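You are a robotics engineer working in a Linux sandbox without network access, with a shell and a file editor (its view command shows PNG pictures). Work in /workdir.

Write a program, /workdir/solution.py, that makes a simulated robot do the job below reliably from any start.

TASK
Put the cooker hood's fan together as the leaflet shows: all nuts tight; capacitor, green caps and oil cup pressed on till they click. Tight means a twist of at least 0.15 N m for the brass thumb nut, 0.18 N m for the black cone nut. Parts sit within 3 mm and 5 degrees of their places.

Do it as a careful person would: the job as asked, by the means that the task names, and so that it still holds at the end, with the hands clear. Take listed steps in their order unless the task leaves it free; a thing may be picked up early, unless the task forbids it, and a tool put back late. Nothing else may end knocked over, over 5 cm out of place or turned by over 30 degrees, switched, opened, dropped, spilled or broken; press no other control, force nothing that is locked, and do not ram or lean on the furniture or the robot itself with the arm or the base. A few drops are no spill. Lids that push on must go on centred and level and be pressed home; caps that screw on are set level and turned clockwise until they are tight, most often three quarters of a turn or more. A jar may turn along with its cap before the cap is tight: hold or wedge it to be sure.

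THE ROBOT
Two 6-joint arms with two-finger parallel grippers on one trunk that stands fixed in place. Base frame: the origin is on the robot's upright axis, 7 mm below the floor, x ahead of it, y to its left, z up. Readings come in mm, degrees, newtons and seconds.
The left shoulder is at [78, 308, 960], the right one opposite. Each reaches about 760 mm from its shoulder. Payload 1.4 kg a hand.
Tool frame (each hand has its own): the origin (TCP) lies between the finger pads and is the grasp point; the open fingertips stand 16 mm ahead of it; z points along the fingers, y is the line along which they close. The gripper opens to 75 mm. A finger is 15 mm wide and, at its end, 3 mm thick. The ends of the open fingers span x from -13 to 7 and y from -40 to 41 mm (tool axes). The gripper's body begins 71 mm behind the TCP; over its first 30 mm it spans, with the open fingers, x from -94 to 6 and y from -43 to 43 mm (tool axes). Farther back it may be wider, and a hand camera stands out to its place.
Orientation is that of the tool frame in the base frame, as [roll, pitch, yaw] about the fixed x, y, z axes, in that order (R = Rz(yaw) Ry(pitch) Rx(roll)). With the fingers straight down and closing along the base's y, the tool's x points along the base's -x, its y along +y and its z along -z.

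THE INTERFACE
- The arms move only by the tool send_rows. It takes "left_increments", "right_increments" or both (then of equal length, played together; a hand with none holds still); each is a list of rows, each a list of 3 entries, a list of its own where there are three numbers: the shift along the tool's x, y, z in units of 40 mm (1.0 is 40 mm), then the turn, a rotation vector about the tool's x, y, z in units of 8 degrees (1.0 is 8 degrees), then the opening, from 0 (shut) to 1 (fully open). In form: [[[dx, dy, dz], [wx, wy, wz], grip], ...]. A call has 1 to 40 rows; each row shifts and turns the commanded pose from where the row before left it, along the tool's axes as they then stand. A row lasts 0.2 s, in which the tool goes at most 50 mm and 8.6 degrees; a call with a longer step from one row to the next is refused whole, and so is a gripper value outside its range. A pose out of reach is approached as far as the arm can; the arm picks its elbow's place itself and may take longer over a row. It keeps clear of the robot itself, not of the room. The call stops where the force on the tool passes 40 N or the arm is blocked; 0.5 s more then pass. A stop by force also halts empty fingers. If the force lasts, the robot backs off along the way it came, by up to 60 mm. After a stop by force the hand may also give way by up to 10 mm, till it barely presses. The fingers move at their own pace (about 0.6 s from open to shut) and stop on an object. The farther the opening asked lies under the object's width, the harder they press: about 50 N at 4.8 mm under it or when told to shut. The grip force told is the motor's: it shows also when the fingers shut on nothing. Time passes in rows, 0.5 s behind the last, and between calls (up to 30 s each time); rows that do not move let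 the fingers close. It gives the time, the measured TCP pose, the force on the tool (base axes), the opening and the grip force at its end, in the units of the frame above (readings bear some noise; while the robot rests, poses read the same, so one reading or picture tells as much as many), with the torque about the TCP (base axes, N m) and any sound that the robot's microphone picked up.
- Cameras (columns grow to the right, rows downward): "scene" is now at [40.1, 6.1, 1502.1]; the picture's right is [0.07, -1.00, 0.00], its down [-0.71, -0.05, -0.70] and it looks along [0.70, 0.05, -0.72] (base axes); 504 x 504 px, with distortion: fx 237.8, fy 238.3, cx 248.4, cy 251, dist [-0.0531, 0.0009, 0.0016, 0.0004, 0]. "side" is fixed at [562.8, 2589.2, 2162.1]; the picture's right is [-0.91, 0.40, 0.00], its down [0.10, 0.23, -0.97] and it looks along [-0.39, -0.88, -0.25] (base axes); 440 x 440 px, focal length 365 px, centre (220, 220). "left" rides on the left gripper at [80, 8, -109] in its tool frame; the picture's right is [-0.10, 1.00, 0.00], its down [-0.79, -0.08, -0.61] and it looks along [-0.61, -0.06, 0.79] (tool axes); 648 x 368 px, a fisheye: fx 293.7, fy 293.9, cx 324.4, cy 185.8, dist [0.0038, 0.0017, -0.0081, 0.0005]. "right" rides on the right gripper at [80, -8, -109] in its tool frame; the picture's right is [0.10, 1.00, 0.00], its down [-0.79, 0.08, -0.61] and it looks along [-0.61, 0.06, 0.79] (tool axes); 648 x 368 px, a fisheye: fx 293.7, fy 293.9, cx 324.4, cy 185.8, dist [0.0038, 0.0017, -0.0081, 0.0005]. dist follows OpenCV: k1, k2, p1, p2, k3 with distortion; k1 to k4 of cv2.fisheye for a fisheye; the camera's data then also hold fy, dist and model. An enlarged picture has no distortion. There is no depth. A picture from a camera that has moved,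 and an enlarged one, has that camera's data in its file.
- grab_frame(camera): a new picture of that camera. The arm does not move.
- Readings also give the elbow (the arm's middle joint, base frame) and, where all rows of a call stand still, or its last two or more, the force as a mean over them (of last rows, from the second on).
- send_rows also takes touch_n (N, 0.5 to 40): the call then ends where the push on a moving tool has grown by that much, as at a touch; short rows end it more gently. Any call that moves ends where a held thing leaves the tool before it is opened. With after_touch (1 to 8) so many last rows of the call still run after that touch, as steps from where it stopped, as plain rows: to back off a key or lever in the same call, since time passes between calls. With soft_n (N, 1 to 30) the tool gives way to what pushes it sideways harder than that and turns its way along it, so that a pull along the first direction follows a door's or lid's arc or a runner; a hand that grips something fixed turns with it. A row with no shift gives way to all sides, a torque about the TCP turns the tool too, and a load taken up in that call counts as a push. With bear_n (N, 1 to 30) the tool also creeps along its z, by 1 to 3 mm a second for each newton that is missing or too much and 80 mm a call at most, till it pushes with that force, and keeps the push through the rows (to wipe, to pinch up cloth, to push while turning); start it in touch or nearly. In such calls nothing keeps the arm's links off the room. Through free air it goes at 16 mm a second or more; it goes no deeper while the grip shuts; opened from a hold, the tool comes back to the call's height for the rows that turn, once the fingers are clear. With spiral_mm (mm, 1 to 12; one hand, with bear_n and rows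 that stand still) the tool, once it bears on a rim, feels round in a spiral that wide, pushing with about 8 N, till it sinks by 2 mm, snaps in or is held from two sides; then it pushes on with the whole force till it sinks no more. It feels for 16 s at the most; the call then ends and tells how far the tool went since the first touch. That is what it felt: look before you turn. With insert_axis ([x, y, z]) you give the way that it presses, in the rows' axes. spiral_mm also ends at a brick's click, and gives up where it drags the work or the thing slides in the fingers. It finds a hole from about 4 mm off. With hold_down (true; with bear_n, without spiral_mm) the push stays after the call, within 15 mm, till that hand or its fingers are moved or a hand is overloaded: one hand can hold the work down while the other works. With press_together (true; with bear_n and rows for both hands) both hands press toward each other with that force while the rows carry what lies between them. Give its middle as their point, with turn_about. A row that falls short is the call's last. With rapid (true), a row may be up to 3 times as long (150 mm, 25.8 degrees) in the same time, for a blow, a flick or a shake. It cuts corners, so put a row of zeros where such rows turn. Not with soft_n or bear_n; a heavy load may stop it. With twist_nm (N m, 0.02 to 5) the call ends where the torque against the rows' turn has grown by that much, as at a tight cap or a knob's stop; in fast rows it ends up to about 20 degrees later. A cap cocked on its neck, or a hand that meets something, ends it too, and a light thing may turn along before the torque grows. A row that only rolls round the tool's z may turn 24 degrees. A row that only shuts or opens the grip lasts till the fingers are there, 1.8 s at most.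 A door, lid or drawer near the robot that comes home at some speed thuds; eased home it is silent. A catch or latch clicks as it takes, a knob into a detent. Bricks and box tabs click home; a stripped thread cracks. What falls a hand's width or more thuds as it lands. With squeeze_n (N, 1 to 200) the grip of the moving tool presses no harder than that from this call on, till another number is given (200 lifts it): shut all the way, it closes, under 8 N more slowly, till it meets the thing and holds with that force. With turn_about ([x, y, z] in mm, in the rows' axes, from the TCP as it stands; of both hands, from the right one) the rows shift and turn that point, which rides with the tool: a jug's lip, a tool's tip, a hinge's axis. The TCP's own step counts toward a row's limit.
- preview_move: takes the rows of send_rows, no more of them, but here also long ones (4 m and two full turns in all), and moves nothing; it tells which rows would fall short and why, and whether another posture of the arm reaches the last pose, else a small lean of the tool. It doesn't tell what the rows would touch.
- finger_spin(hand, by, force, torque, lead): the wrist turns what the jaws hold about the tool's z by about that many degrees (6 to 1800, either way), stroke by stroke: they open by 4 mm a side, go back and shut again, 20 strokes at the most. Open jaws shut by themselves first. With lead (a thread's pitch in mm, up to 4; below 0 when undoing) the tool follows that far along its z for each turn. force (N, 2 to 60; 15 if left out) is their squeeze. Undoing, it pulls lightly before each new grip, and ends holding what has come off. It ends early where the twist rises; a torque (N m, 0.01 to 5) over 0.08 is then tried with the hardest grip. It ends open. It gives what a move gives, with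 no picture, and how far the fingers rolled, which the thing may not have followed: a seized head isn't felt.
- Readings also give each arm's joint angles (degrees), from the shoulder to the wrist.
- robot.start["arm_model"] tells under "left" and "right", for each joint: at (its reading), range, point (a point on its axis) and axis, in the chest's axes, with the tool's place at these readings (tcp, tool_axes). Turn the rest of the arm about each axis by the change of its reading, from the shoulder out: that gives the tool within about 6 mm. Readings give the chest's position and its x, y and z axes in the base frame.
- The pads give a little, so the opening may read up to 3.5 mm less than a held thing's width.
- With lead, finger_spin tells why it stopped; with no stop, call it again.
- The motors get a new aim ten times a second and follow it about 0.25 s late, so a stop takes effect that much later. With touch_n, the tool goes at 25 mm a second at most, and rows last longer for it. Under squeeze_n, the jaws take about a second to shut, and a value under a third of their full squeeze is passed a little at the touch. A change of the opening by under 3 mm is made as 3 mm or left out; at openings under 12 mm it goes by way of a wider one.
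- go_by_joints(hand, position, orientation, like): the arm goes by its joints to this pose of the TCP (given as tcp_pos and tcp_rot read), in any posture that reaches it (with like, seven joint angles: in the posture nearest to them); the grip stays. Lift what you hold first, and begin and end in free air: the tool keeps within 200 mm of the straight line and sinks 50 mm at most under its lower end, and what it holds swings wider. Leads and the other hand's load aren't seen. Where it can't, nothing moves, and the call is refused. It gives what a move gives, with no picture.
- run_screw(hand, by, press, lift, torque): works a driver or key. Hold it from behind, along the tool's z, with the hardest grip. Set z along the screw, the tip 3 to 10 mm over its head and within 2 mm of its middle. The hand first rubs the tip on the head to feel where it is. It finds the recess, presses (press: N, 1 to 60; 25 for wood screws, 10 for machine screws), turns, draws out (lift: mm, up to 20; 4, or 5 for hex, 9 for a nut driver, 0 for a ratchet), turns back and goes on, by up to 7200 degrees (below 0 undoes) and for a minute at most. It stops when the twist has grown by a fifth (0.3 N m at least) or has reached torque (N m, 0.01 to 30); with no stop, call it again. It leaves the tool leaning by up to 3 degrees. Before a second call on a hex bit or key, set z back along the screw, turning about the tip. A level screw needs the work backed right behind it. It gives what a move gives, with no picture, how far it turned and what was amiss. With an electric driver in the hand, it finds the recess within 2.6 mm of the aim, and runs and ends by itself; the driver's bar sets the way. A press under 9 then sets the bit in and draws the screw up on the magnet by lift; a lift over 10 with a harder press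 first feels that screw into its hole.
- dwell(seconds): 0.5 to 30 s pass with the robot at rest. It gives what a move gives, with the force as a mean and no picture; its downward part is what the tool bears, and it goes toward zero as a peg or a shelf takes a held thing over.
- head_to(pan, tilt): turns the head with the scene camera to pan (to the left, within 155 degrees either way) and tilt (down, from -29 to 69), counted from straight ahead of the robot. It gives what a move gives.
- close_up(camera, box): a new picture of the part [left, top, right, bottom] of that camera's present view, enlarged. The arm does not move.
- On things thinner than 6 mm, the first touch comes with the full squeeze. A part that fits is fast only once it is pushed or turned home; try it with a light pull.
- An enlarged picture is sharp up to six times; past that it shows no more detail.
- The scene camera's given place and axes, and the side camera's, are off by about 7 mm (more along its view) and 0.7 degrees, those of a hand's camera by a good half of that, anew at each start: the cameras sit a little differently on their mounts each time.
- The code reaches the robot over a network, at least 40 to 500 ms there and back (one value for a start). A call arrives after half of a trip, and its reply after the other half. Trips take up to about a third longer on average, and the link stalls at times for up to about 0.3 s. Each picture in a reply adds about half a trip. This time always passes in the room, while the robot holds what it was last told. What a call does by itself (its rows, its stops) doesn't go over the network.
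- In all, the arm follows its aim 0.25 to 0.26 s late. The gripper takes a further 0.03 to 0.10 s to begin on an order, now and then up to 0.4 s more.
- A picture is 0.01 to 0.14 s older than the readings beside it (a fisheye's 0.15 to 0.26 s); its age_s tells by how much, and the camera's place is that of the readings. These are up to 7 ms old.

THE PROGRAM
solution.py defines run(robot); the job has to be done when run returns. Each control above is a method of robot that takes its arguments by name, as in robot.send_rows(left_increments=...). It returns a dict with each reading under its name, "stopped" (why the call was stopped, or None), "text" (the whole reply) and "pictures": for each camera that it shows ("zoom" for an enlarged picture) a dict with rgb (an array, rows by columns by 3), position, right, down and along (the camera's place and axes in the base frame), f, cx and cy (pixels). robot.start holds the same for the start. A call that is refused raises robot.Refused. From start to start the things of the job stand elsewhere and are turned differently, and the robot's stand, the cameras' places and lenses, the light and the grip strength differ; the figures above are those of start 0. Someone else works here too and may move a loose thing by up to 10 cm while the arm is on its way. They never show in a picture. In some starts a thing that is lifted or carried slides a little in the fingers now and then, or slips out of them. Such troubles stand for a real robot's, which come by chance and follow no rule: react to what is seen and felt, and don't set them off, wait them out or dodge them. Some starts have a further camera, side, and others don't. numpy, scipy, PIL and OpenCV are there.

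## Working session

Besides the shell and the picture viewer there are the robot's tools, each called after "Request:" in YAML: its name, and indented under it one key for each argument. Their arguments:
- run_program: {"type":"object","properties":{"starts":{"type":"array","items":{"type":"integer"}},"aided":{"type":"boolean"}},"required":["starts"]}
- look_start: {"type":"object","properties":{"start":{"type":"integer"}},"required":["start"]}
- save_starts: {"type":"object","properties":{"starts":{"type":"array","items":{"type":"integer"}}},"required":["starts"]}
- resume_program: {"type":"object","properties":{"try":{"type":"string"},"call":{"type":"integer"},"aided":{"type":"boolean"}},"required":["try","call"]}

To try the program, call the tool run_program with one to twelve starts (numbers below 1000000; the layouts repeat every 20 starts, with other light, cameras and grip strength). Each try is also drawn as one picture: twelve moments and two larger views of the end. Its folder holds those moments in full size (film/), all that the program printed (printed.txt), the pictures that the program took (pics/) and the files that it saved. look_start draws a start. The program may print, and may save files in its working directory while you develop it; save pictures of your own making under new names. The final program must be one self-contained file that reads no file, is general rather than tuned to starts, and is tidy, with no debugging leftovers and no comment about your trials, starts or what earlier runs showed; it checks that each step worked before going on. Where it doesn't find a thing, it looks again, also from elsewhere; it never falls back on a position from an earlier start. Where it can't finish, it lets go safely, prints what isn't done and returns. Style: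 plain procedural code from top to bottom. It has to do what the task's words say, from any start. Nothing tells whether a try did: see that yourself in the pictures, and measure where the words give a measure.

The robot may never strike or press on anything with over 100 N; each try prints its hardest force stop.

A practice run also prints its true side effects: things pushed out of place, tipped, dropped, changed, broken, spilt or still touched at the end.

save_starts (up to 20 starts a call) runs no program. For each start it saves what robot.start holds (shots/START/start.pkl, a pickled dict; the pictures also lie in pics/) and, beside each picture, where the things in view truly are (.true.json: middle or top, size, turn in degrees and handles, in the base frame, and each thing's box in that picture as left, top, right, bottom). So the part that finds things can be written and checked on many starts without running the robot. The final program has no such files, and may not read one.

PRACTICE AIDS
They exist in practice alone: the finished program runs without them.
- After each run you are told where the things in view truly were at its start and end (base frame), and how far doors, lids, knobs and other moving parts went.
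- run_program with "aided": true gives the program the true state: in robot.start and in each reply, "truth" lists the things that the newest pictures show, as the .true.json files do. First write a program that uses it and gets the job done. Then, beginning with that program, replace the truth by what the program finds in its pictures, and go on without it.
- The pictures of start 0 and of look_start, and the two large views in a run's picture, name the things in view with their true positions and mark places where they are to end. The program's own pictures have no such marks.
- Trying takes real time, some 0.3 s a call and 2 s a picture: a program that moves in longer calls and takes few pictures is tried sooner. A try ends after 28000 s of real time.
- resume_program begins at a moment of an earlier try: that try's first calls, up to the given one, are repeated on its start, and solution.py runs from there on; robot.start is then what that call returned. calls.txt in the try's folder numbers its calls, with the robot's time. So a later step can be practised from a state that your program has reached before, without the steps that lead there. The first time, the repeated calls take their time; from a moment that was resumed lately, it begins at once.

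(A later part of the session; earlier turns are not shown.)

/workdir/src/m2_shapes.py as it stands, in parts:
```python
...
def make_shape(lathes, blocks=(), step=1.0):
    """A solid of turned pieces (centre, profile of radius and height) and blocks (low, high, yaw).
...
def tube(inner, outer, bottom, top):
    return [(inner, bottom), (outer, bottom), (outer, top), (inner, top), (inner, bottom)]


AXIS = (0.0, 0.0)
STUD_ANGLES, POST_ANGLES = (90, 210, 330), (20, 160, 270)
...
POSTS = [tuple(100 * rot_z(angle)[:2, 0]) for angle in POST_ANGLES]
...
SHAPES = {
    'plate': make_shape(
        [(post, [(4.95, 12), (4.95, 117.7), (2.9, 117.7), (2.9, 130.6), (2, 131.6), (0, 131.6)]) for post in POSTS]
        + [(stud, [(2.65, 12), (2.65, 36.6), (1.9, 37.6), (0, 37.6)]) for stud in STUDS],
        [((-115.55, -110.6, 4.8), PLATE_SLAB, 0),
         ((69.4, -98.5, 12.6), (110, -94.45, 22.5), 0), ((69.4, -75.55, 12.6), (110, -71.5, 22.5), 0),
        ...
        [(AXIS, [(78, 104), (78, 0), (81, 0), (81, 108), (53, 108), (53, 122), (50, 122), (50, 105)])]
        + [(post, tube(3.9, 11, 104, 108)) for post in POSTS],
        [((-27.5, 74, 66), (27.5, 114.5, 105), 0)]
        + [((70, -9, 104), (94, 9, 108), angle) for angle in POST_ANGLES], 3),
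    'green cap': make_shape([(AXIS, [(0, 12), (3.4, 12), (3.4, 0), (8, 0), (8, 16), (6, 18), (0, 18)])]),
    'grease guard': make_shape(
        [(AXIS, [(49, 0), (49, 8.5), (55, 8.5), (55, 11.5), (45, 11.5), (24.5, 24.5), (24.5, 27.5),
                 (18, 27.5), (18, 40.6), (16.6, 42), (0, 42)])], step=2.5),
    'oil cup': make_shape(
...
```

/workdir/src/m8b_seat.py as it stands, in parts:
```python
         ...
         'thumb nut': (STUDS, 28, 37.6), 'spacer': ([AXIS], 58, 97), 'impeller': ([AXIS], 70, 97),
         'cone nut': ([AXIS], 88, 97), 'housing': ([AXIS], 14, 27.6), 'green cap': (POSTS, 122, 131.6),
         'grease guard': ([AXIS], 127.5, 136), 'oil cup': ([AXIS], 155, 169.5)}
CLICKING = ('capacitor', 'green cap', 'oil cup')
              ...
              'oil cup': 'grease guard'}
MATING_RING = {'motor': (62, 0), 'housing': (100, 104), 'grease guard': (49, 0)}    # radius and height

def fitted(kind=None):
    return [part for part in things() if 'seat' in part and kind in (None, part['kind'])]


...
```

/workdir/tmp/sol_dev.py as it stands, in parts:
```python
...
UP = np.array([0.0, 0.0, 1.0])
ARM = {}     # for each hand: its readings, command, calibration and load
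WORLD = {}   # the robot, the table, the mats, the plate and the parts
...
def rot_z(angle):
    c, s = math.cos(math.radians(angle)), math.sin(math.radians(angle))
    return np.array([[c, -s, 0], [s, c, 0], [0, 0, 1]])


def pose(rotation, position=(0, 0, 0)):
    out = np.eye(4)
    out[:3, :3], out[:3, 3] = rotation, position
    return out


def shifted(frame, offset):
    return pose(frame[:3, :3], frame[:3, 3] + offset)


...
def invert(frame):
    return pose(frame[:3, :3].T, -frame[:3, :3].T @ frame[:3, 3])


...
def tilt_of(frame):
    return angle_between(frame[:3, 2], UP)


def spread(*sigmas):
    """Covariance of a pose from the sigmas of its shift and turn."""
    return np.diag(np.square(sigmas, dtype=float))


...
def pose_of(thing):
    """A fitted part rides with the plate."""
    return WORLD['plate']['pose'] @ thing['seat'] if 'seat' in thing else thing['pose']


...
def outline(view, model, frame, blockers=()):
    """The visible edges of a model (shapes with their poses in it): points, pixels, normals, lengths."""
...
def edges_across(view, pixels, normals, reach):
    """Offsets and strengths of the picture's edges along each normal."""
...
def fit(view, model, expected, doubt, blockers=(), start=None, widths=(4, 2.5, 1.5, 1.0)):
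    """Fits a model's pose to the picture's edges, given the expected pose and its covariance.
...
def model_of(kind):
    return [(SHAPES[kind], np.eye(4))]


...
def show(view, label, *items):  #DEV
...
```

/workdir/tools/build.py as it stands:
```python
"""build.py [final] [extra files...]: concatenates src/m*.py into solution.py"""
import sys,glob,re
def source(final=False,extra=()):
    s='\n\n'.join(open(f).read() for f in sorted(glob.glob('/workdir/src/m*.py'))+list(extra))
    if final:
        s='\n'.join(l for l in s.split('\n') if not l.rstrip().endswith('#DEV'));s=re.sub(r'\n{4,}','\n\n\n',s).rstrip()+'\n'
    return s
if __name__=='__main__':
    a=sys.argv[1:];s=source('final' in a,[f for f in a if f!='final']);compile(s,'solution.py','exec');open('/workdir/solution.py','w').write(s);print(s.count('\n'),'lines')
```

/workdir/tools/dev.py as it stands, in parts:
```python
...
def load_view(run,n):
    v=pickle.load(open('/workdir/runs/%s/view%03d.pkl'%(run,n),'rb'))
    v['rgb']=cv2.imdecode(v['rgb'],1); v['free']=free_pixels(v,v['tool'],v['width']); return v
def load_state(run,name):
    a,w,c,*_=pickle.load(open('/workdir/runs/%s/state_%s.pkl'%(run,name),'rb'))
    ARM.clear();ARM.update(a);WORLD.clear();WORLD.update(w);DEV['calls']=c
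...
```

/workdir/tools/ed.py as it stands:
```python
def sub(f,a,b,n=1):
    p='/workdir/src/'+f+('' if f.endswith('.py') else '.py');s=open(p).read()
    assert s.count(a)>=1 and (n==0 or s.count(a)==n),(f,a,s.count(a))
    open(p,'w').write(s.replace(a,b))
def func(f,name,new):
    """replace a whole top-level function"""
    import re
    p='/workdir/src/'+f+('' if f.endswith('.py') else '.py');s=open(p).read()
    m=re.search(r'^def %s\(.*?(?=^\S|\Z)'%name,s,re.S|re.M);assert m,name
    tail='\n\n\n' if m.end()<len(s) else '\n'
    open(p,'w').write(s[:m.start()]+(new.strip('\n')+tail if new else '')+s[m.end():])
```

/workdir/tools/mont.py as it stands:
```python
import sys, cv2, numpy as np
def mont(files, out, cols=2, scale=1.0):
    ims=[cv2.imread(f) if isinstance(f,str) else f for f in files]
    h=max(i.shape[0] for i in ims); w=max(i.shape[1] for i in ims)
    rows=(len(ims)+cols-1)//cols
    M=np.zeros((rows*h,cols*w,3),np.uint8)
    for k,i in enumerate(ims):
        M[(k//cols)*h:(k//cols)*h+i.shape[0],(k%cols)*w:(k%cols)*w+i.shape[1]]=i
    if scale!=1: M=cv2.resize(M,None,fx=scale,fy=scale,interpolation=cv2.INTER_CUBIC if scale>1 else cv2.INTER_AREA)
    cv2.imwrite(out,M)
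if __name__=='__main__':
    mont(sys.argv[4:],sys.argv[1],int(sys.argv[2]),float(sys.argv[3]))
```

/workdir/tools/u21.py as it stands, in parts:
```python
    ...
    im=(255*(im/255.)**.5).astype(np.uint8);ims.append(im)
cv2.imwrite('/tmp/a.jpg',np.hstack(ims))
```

View /workdir/runs/033_start0/film.png

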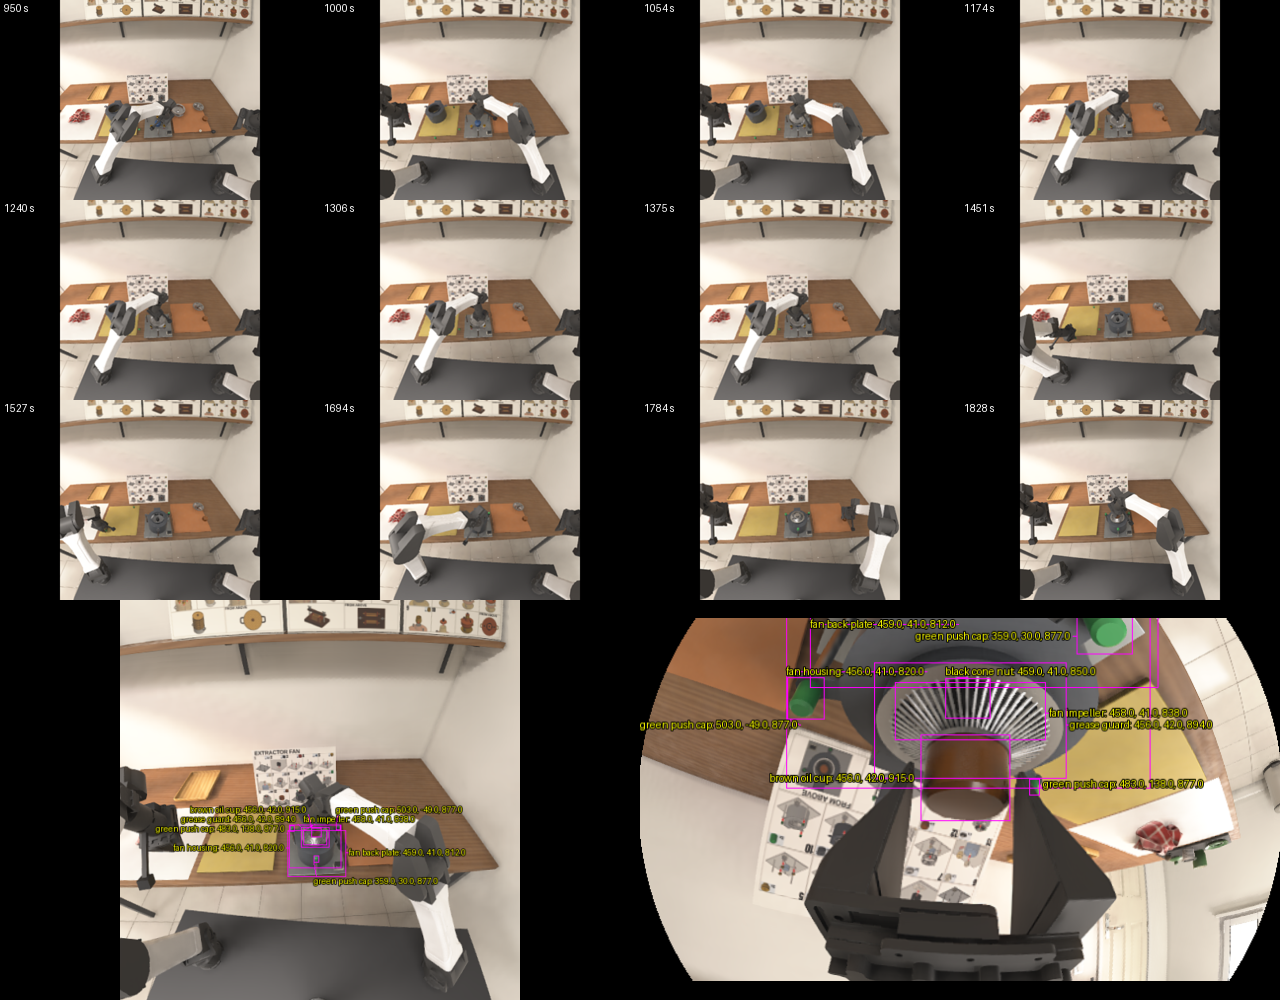

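```bash
cd /workdir/tools && cat > /tmp/e.py <<'E'
from ed import *
sub('m8b_seat',"""'housing': ([AXIS], 14, 27.6), 'green cap': (POSTS, 122, 131.6),
         'grease guard': ([AXIS], 127.5, 136), 'oil cup': ([AXIS], 155, 169.5)}""","""'housing': ([AXIS], 12, 27.6), 'green cap': (POSTS, 121, 131.6),
         'grease guard': ([AXIS], 126, 134), 'oil cup': ([AXIS], 153.5, 168)}""")
E
PYTHONPATH=. python3 /tmp/e.py; cd ../runs/033_start0;  python3 ../../tools/mont.py /workdir/tmp/m.jpg 3 1 v267.jpg v328.jpg v331.jpg v301.jpg v340.jpg v343.jpg
```

```text
(no output)
```

View /workdir/tmp/m.jpg

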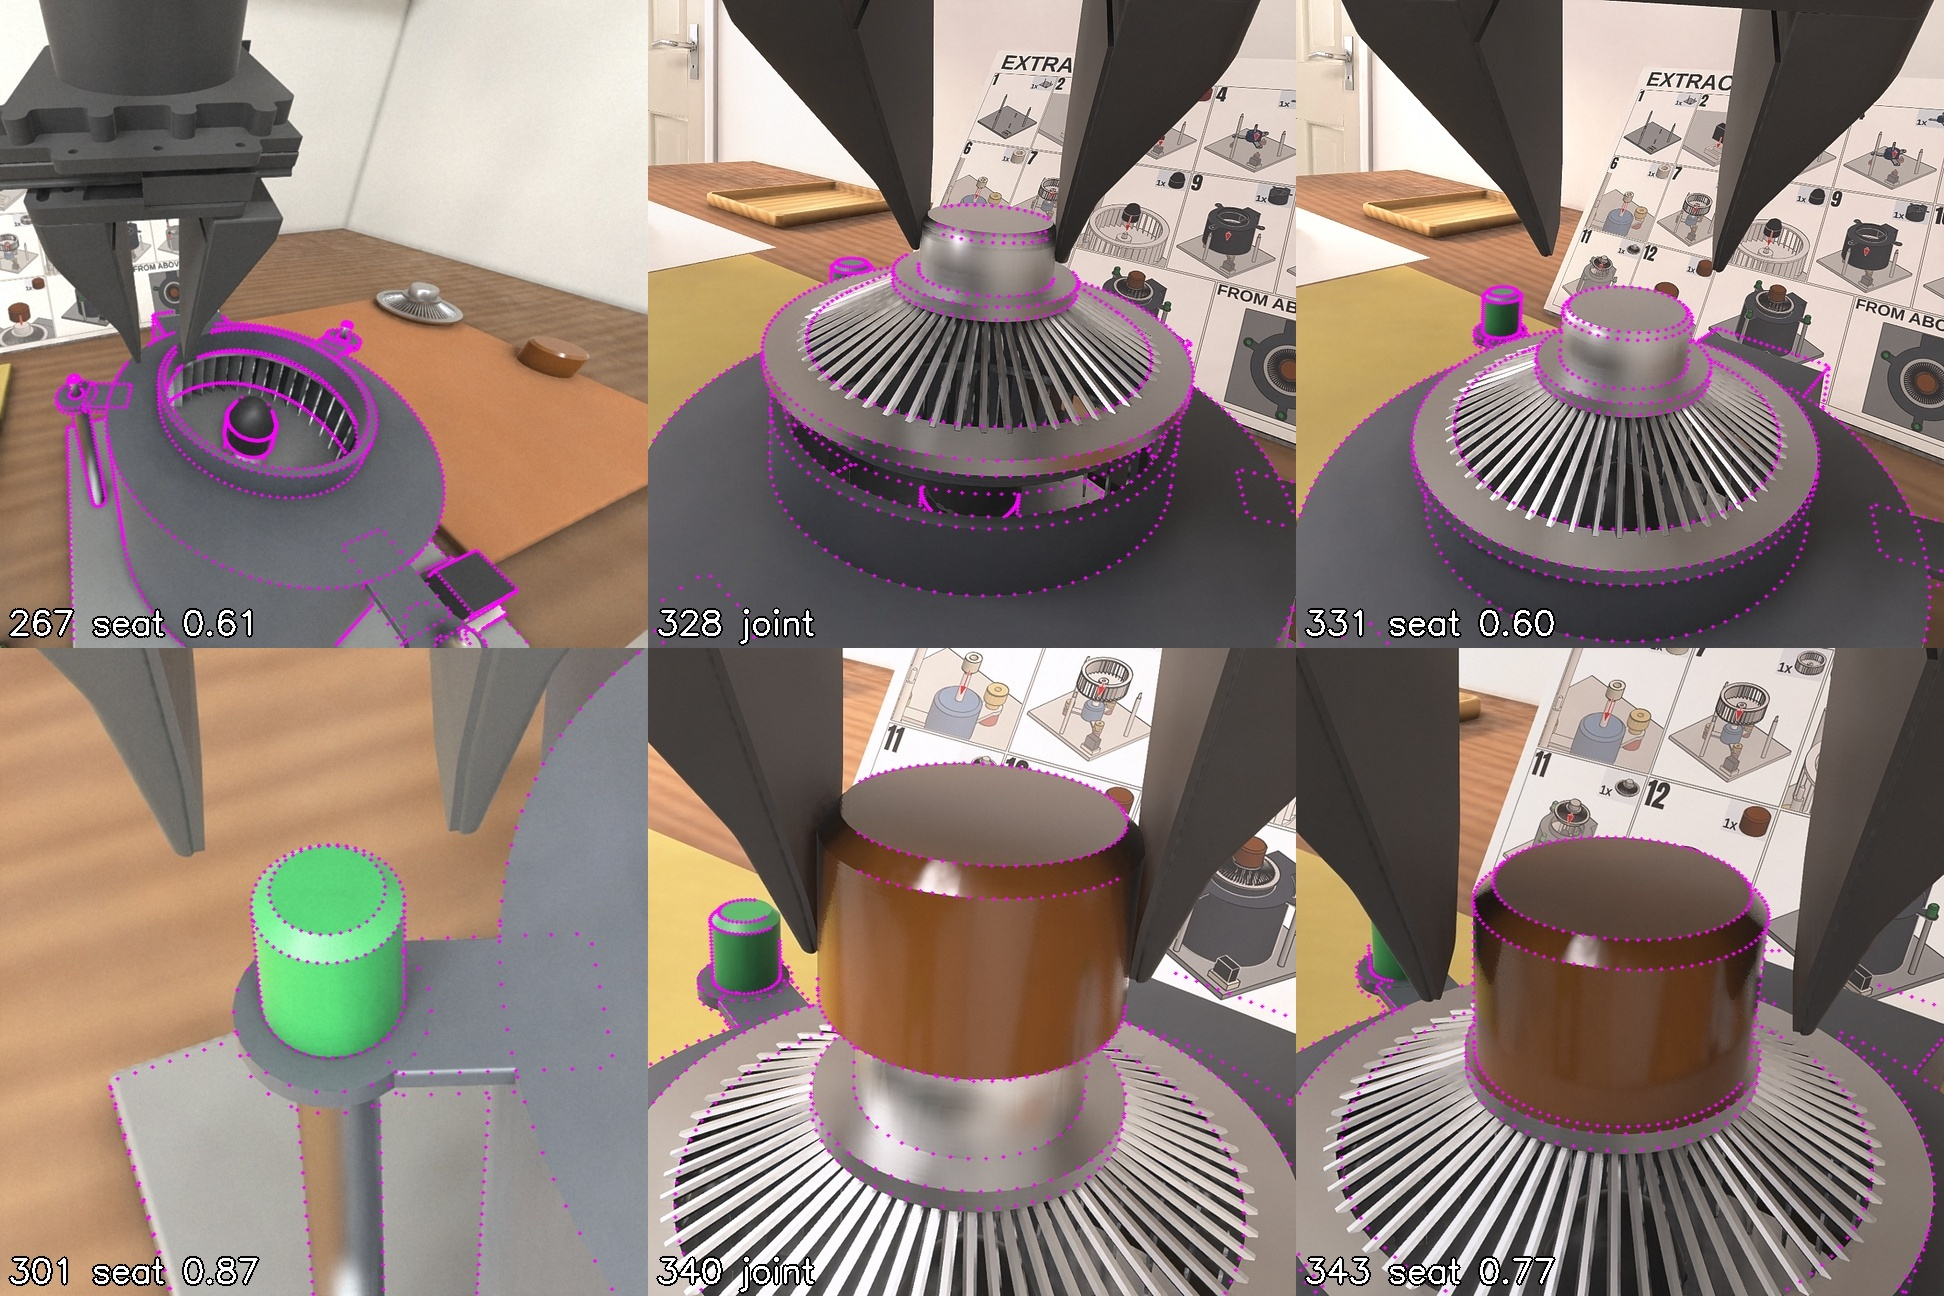

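```bash
cd /workdir/tools && cat > joint.py <<'E'
from dev import *
def jrefine(make,P,data,free,steps=(.8,.4,.2,.1),doubt=None):
    """P dict; make(P)->dict of models by key; data: [view,pose,key]"""
    doubt=spread(1,1,1,.5,.5,.5) if doubt is None else doubt
    P=dict(P)
    def fits(P,w=(2,1.2)):
        M=make(P);return [fit(v,M[k],f,doubt,(),f,w) for v,f,k in data]
    def total(P,wide):
        M=make(P);t=0
        for v,f,k in data:
            f=fit(v,M[k],f,doubt,(),f,(wide*1.2,))['pose']
            pts,px,nr,ln=outline(v,M[k],f);off,st=edges_across(v,px,nr,int(3*wide)+1)
            t+=((st*np.exp(-.5*np.square(off/wide))).max(axis=1)-.25)@np.minimum(ln,15)
        return t
    for step in steps:
        for d,r in zip(data,fits(P,(7,4,2.5,1.5,1))):d[1]=r['pose']
        wide=max(1.2,4*step);best=total(P,wide)
        for i in free:
            for sg in (1,-1):
                moved=False
                while True:
                    Q=dict(P);Q[i]+=sg*step;t=total(Q,wide)
                    if t<=best:break
                    P,best,moved=Q,t,True
                if moved:break
        print({k:round(P[k],2) for k in free},round(best),np.round([r['score'] for r in fits(P)],2),flush=True)
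    return P,fits(P)
def jsheet(make,P,data,R,which,cols=3,scale=1,out='/tmp/a.jpg'):
    M=make(P);ims=[show(data[i][0],'%.2f'%R[i]['score'],(M[data[i][2]],R[i]['pose'])) for i in which]
    while len(ims)%cols:ims.append(ims[0]*0)
    cv2.imwrite(out,cv2.resize(np.vstack([np.hstack(ims[i:i+cols]) for i in range(0,len(ims),cols)]),None,fx=scale,fy=scale,interpolation=cv2.INTER_AREA))
def at(x,y,z,yaw=0):return pose(rot_z(yaw),(x,y,z))
E
cat > u23.py <<'E'
from joint import *
R='033_start0';data=[]
def housing(p):
    return make_shape([(AXIS,[(p['R']-3,104),(p['R']-3,0),(p['R'],0),(p['R'],p['top']),(p['co'],p['top']),(p['co'],p['H']),(p['ci'],p['H']),(p['ci'],p['top']-3)])]
        +[(post,tube(3.9,p['lr'],p['lb'],p['lt'])) for post in POSTS],
        [((-p['dw'],75,p['db']),(p['dw'],p['de'],p['dt']),0)]+[((80,-p['aw'],p['ab']),(93,p['aw'],p['at']),a) for a in POST_ANGLES],3)
def make(p):
    h=housing(p);H=[(SHAPES['plate'],np.eye(4)),(h,at(p['hx'],p['hy'],12,p['hyaw']))]
    caps=[(SHAPES['green cap'],at(*q,p['cap'])) for q in POSTS]
    return {'h':[(h,np.eye(4))],'11':H,'12':H+caps[:1],'13':H+caps[:2],'14':H+caps}
P=dict(R=81,top=108,co=53,ci=50,H=122,lr=12,lb=104.5,lt=108.5,dw=27.5,db=66,de=114.5,dt=105,aw=9,ab=104.5,at=108,hx=-.3,hy=-.4,hyaw=0,cap=121)
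for st,ns in (('11',(266,267)),('12',(277,278)),('13',(300,301)),('14',(316,317))):
    load_state(R,st)
    for n in ns:
        v=load_view(R,n);r=fit(v,make(P)[st],WORLD['plate']['pose'],spread(2,2,2,.3,.3,.3),widths=(9,7,4,2.5,1.5,1));print(n,r['score']);data.append([v,r['pose'],st])
load_state(R,'10');f=[p for p in WORLD['parts'] if p['kind']=='housing'][0]['pose']
for n in (255,256):
    v=load_view(R,n);r=fit(v,make(P)['h'],f,spread(3,3,3,1,1,1),widths=(9,7,4,2.5,1.5,1));print(n,r['score']);data.append([v,r['pose'],'h']);f=r['pose']
P,Rs=jrefine(make,P,data,[k for k in P if k!='H'])
jsheet(make,P,data,Rs,(0,3,4,6,7,8))
E
cat > u24.py <<'E'
from joint import *
R='033_start0';data=[]
def make(p):
    g=make_shape([(AXIS,[(p['sk'],0),(p['sk'],p['fb']),(p['R'],p['fb']),(p['R'],p['ft']),(p['ri'],p['ft'])]),(AXIS,[(p['ri']-.3,p['ft']),(p['hr']-.3,p['hb'])]),(AXIS,[(p['hr'],p['hb']),(p['hr'],p['ht']),(p['pr'],p['ht']),(p['pr'],p['pt']),(p['tr'],p['H']),(0,p['H'])])][::2],step=2.5)
    g=make_shape([(AXIS,[(p['sk'],p['z0']),(p['sk'],p['fb']),(p['R'],p['fb']),(p['R'],p['ft']),(p['ri'],p['ft']),(p['hr'],p['hb']),(p['hr'],p['ht']),(p['pr'],p['ht']),(p['pr'],p['pt']),(p['tr'],p['H']),(0,p['H'])])],step=2.5)
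    c=make_shape([(AXIS,[(0,26),(18.5,26),(18.5,0),(p['cr'],0),(p['cr'],p['cs']),(p['ct'],p['ch']),(0,p['ch'])])],step=1.5)
    return {'g':[(g,np.eye(4))],'gc':[(g,np.eye(4)),(c,at(0,0,p['cz']))],'c':[(c,np.eye(4))]}
P=dict(z0=0,sk=48.5,fb=8.5,R=55,ft=11.5,ri=45,hr=24.5,hb=24.5,ht=27.5,pr=18,pt=40.6,tr=16.6,H=42,cr=23,cs=26,ct=20,ch=29,cz=27.5)
def add(ns,f,k):
  for n in ns:
    v=load_view(R,n);g=f(v) if callable(f) else f;r=fit(v,make(P)[k],g,spread(3,3,3,1,1,1),widths=(9,7,4,2.5,1.5,1));print(n,r['score']);data.append([v,r['pose'],k])
    if not callable(f):f=r['pose']
load_state(R,'14');K={p['kind']:p for p in WORLD['parts']}
add((318,319,320),K['grease guard']['pose'],'g');add((332,333,334),K['oil cup']['pose'],'c')
st=[s for s in sorted(glob.glob('/workdir/runs/%s/state_held3*'%R))][0];load_state(R,st.split('state_')[1][:-4]);hold=ARM['right']['hold']
add((323,324),lambda v:v['tool']@hold,'g')
load_state(R,'15');add((330,331),pose_of(fitted('grease guard')[0]),'g')
load_state(R,'16');add((342,343),pose_of(fitted('grease guard')[0]),'gc')
P,Rs=jrefine(make,P,data,[k for k in P if k not in('H','R')])
jsheet(make,P,data,Rs,(0,2,6,9,10,3),out='/tmp/b.jpg')
E
(timeout 560 python3 u23.py > /tmp/u23.log 2>&1 &) ; timeout 560 python3 u24.py; sleep 20; cat /tmp/u23.log
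```

```text
318 0.687137906737656
319 0.6151492110558332
320 0.6177819016299725
332 0.8973378699109477
333 0.8365678966515183
334 0.8409242143189747
323 0.5547548164386554
324 0.5675721763888051
330 0.6174092599870951
331 0.5829957260801281
342 0.6797972953863848
343 0.6211237118013762
{'z0': 0.8, 'sk': 48.5, 'fb': 8.5, 'ft': 11.5, 'ri': 45, 'hr': 24.5, 'hb': 24.5, 'ht': 27.5, 'pr': 18, 'pt': 39.8, 'tr': 16.6, 'cr': 23, 'cs': 26, 'ct': 20, 'ch': 29, 'cz': 27.5} 17191 [0.69 0.64 0.66 0.9  0.83 0.84 0.6  0.62 0.63 0.59 0.67 0.62]
{'z0': 1.2, 'sk': 48.5, 'fb': 8.5, 'ft': 11.5, 'ri': 45, 'hr': 24.5, 'hb': 23.7, 'ht': 27.5, 'pr': 18, 'pt': 41.0, 'tr': 16.6, 'cr': 23, 'cs': 26, 'ct': 20, 'ch': 29, 'cz': 27.5} 15747 [0.81 0.78 0.79 0.9  0.83 0.84 0.72 0.72 0.73 0.71 0.77 0.77]
{'z0': 1.2, 'sk': 48.5, 'fb': 8.5, 'ft': 11.5, 'ri': 45, 'hr': 24.5, 'hb': 23.9, 'ht': 27.5, 'pr': 18, 'pt': 40.6, 'tr': 17.6, 'cr': 23, 'cs': 26, 'ct': 20, 'ch': 29, 'cz': 27.5} 15322 [0.83 0.82 0.84 0.9  0.83 0.84 0.76 0.76 0.75 0.73 0.77 0.78]
{'z0': 1.2, 'sk': 48.5, 'fb': 8.5, 'ft': 11.5, 'ri': 44.5, 'hr': 24.5, 'hb': 23.9, 'ht': 27.5, 'pr': 17.9, 'pt': 40.9, 'tr': 17.5, 'cr': 23, 'cs': 26, 'ct': 20, 'ch': 29, 'cz': 27.5} 15396 [0.83 0.82 0.84 0.9  0.83 0.84 0.77 0.75 0.76 0.74 0.77 0.77]
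266 0.5923327720059114
267 0.5980657771979295
277 0.7671708723535715
278 0.5860797692257327
300 0.6614650432607152
301 0.6664439460678815
316 0.6144032316957909
317 0.6930142429077449
255 0.6847359702286921
256 0.6839165650775407
{'R': 81, 'top': 108, 'co': 53, 'ci': 50, 'lr': 11.2, 'lb': 105.3, 'lt': 108.5, 'dw': 28.3, 'db': 61.2, 'de': 113.7, 'dt': 104.2, 'aw': 9, 'ab': 105.3, 'at': 107.2, 'hx': -0.3, 'hy': -0.4, 'hyaw': 0, 'cap': 121} 19763 [0.62 0.62 0.8  0.69 0.69 0.75 0.64 0.75 0.74 0.73]
{'R': 81, 'top': 108, 'co': 53, 'ci': 50, 'lr': 11.2, 'lb': 105.3, 'lt': 108.1, 'dw': 27.9, 'db': 61.2, 'de': 114.5, 'dt': 104.2, 'aw': 9, 'ab': 105.3, 'at': 107.6, 'hx': -0.3, 'hy': -0.4, 'hyaw': 0, 'cap': 120.6} 17755 [0.62 0.62 0.81 0.74 0.68 0.73 0.65 0.79 0.74 0.74]
{'R': 81, 'top': 108, 'co': 53, 'ci': 50, 'lr': 11.2, 'lb': 105.1, 'lt': 108.1, 'dw': 27.9, 'db': 61.0, 'de': 114.5, 'dt': 104.4, 'aw': 9, 'ab': 105.3, 'at': 107.4, 'hx': -0.3, 'hy': -0.4, 'hyaw': 0, 'cap': 120.6} 16826 [0.63 0.63 0.81 0.75 0.69 0.77 0.65 0.79 0.75 0.75]
{'R': 81, 'top': 108, 'co': 53.1, 'ci': 50, 'lr': 11.1, 'lb': 105.0, 'lt': 108.0, 'dw': 27.9, 'db': 60.9, 'de': 114.3, 'dt': 104.4, 'aw': 9, 'ab': 105.2, 'at': 107.4, 'hx': -0.3, 'hy': -0.6, 'hyaw': 0, 'cap': 120.6} 17050 [0.63 0.63 0.82 0.79 0.69 0.8  0.65 0.77 0.76 0.75]
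```

```bash
cd /workdir && python3 - <<'E'
import cv2,numpy as np
a=cv2.imread('/tmp/a.jpg');b=cv2.imread('/tmp/b.jpg');n=648
cv2.imwrite('/tmp/c.jpg',np.vstack([np.hstack([a[:n,n:2*n],a[n:,n:2*n],a[n:,2*n:]]),np.hstack([b[:n,2*n:],b[n:,:n],b[n:,n:2*n]])]))
E
```

```text
(no output)
```

View /tmp/c.jpg

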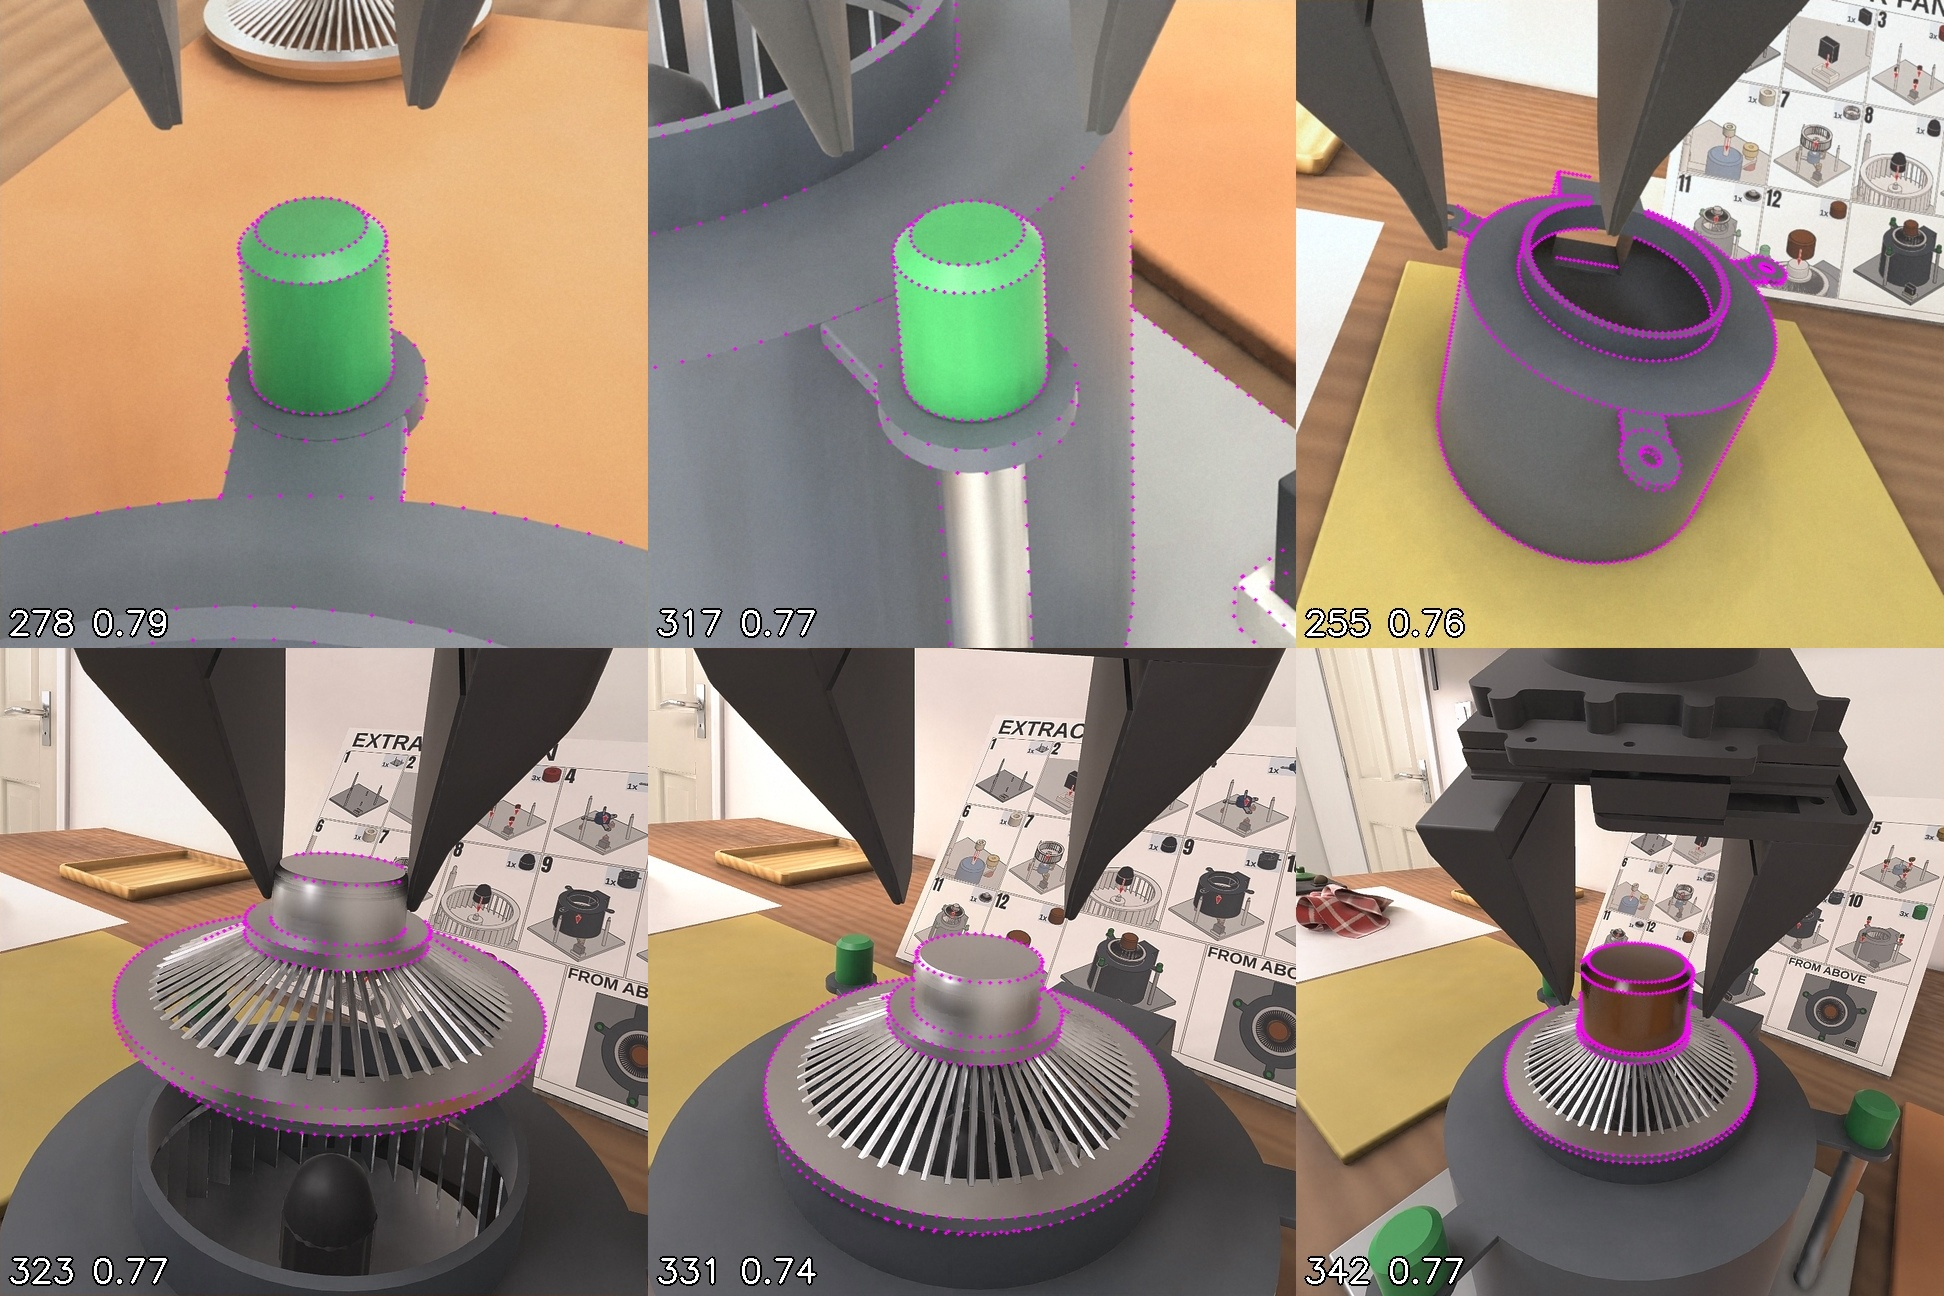

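```bash
cd /workdir/tools && cat > /tmp/e.py <<'E'
from ed import *
sub('m2_shapes',"""tube(3.9, 11, 104, 108)) for post in POSTS],
        [((-27.5, 74, 66), (27.5, 114.5, 105), 0)]
        + [((70, -9, 104), (94, 9, 108), angle)""","""tube(3.9, 11.1, 105, 108)) for post in POSTS],
        [((-27.9, 75, 61), (27.9, 114.3, 104.4), 0)]
        + [((80, -9, 105.2), (93, 9, 107.4), angle)""")
sub('m2_shapes',"""[(49, 0), (49, 8.5), (55, 8.5), (55, 11.5), (45, 11.5), (24.5, 24.5), (24.5, 27.5),
                 (18, 27.5), (18, 40.6), (16.6, 42), (0, 42)]""","""[(47.5, 0), (48.5, 8.5), (55, 8.5), (55, 11.5), (44.8, 11.5), (24.5, 23.9), (24.5, 27.5),
                 (17.9, 27.5), (17.9, 40.9), (17.5, 42), (0, 42)]""")
sub('m8b_seat',"'housing': (100, 104)","'housing': (100, 105)")
sub('m8b_seat',"'housing': ([AXIS], 12, 27.6), 'green cap': (POSTS, 121,","'housing': ([AXIS], 12, 26.6), 'green cap': (POSTS, 120.7,")
sub('m8b_seat',"'grease guard': ([AXIS], 126, 134), 'oil cup': ([AXIS], 153.5, 168)","'grease guard': ([AXIS], 125.7, 134), 'oil cup': ([AXIS], 153.3, 167.7)")
E
PYTHONPATH=. python3 /tmp/e.py; cat > u25.py <<'E'
from joint import *
R='033_start0';load_state(R,'15')
H=[(SHAPES['plate'],np.eye(4)),(SHAPES['housing'],at(-.3,-.5,12))]+[(SHAPES['green cap'],at(*q,120.7)) for q in POSTS]
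G=pose_of(fitted('grease guard')[0])
for n in (329,330,331,336,342):
    v=load_view(R,n);M=model_of('grease guard')+[(SHAPES['oil cup'],at(0,0,27.5))]*(n>340)
    g=fit(v,M,G,spread(2,2,2,.5,.5,.5),widths=(9,7,4,2.5,1.5,1))
    h=fit(v,H,shifted(WORLD['plate']['pose'],UP*1.5),spread(2,2,2,.5,.5,.5),[(s,g['pose']@f) for s,f in M],widths=(9,7,4,2.5,1.5,1))
    e=invert(h['pose'])@g['pose'];print(n,round(g['score'],2),round(h['score'],2),e[:3,3],rot_z(-84)@e[:3,3],tilt_of(e))
    g=fit(v,M,h['pose']@at(0,0,125.7),spread(2,2,.2,.2,.2,.5),widths=(9,7,4,2.5,1.5,1));e=invert(h['pose'])@g['pose'];print('     ',round(g['score'],2),rot_z(-84)@e[:3,3])
E
python3 u25.py
```

```text
329 0.72 0.65 [ -0.35  -0.96 125.91] [ -0.99   0.25 125.91] 0.28673821654698195
      0.71 [ -1.05   0.24 125.87]
330 0.75 0.7 [ -2.28  -0.58 125.71] [ -0.82   2.2  125.71] 0.13402317152579457
      0.74 [ -0.86   2.16 125.7 ]
331 0.73 0.69 [ -2.18  -0.57 125.62] [ -0.8    2.1  125.62] 0.15861945056008067
      0.72 [ -0.86   2.06 125.65]
336 0.72 0.73 [ -2.16  -0.49 125.62] [ -0.71   2.1  125.62] 0.20929842828547415
      0.72 [ -0.8    1.99 125.68]
342 0.78 0.72 [ -1.53  -2.25 125.81] [ -2.4    1.28 125.81] 0.13449332101807546
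      0.77 [ -2.3    1.34 125.76]
```

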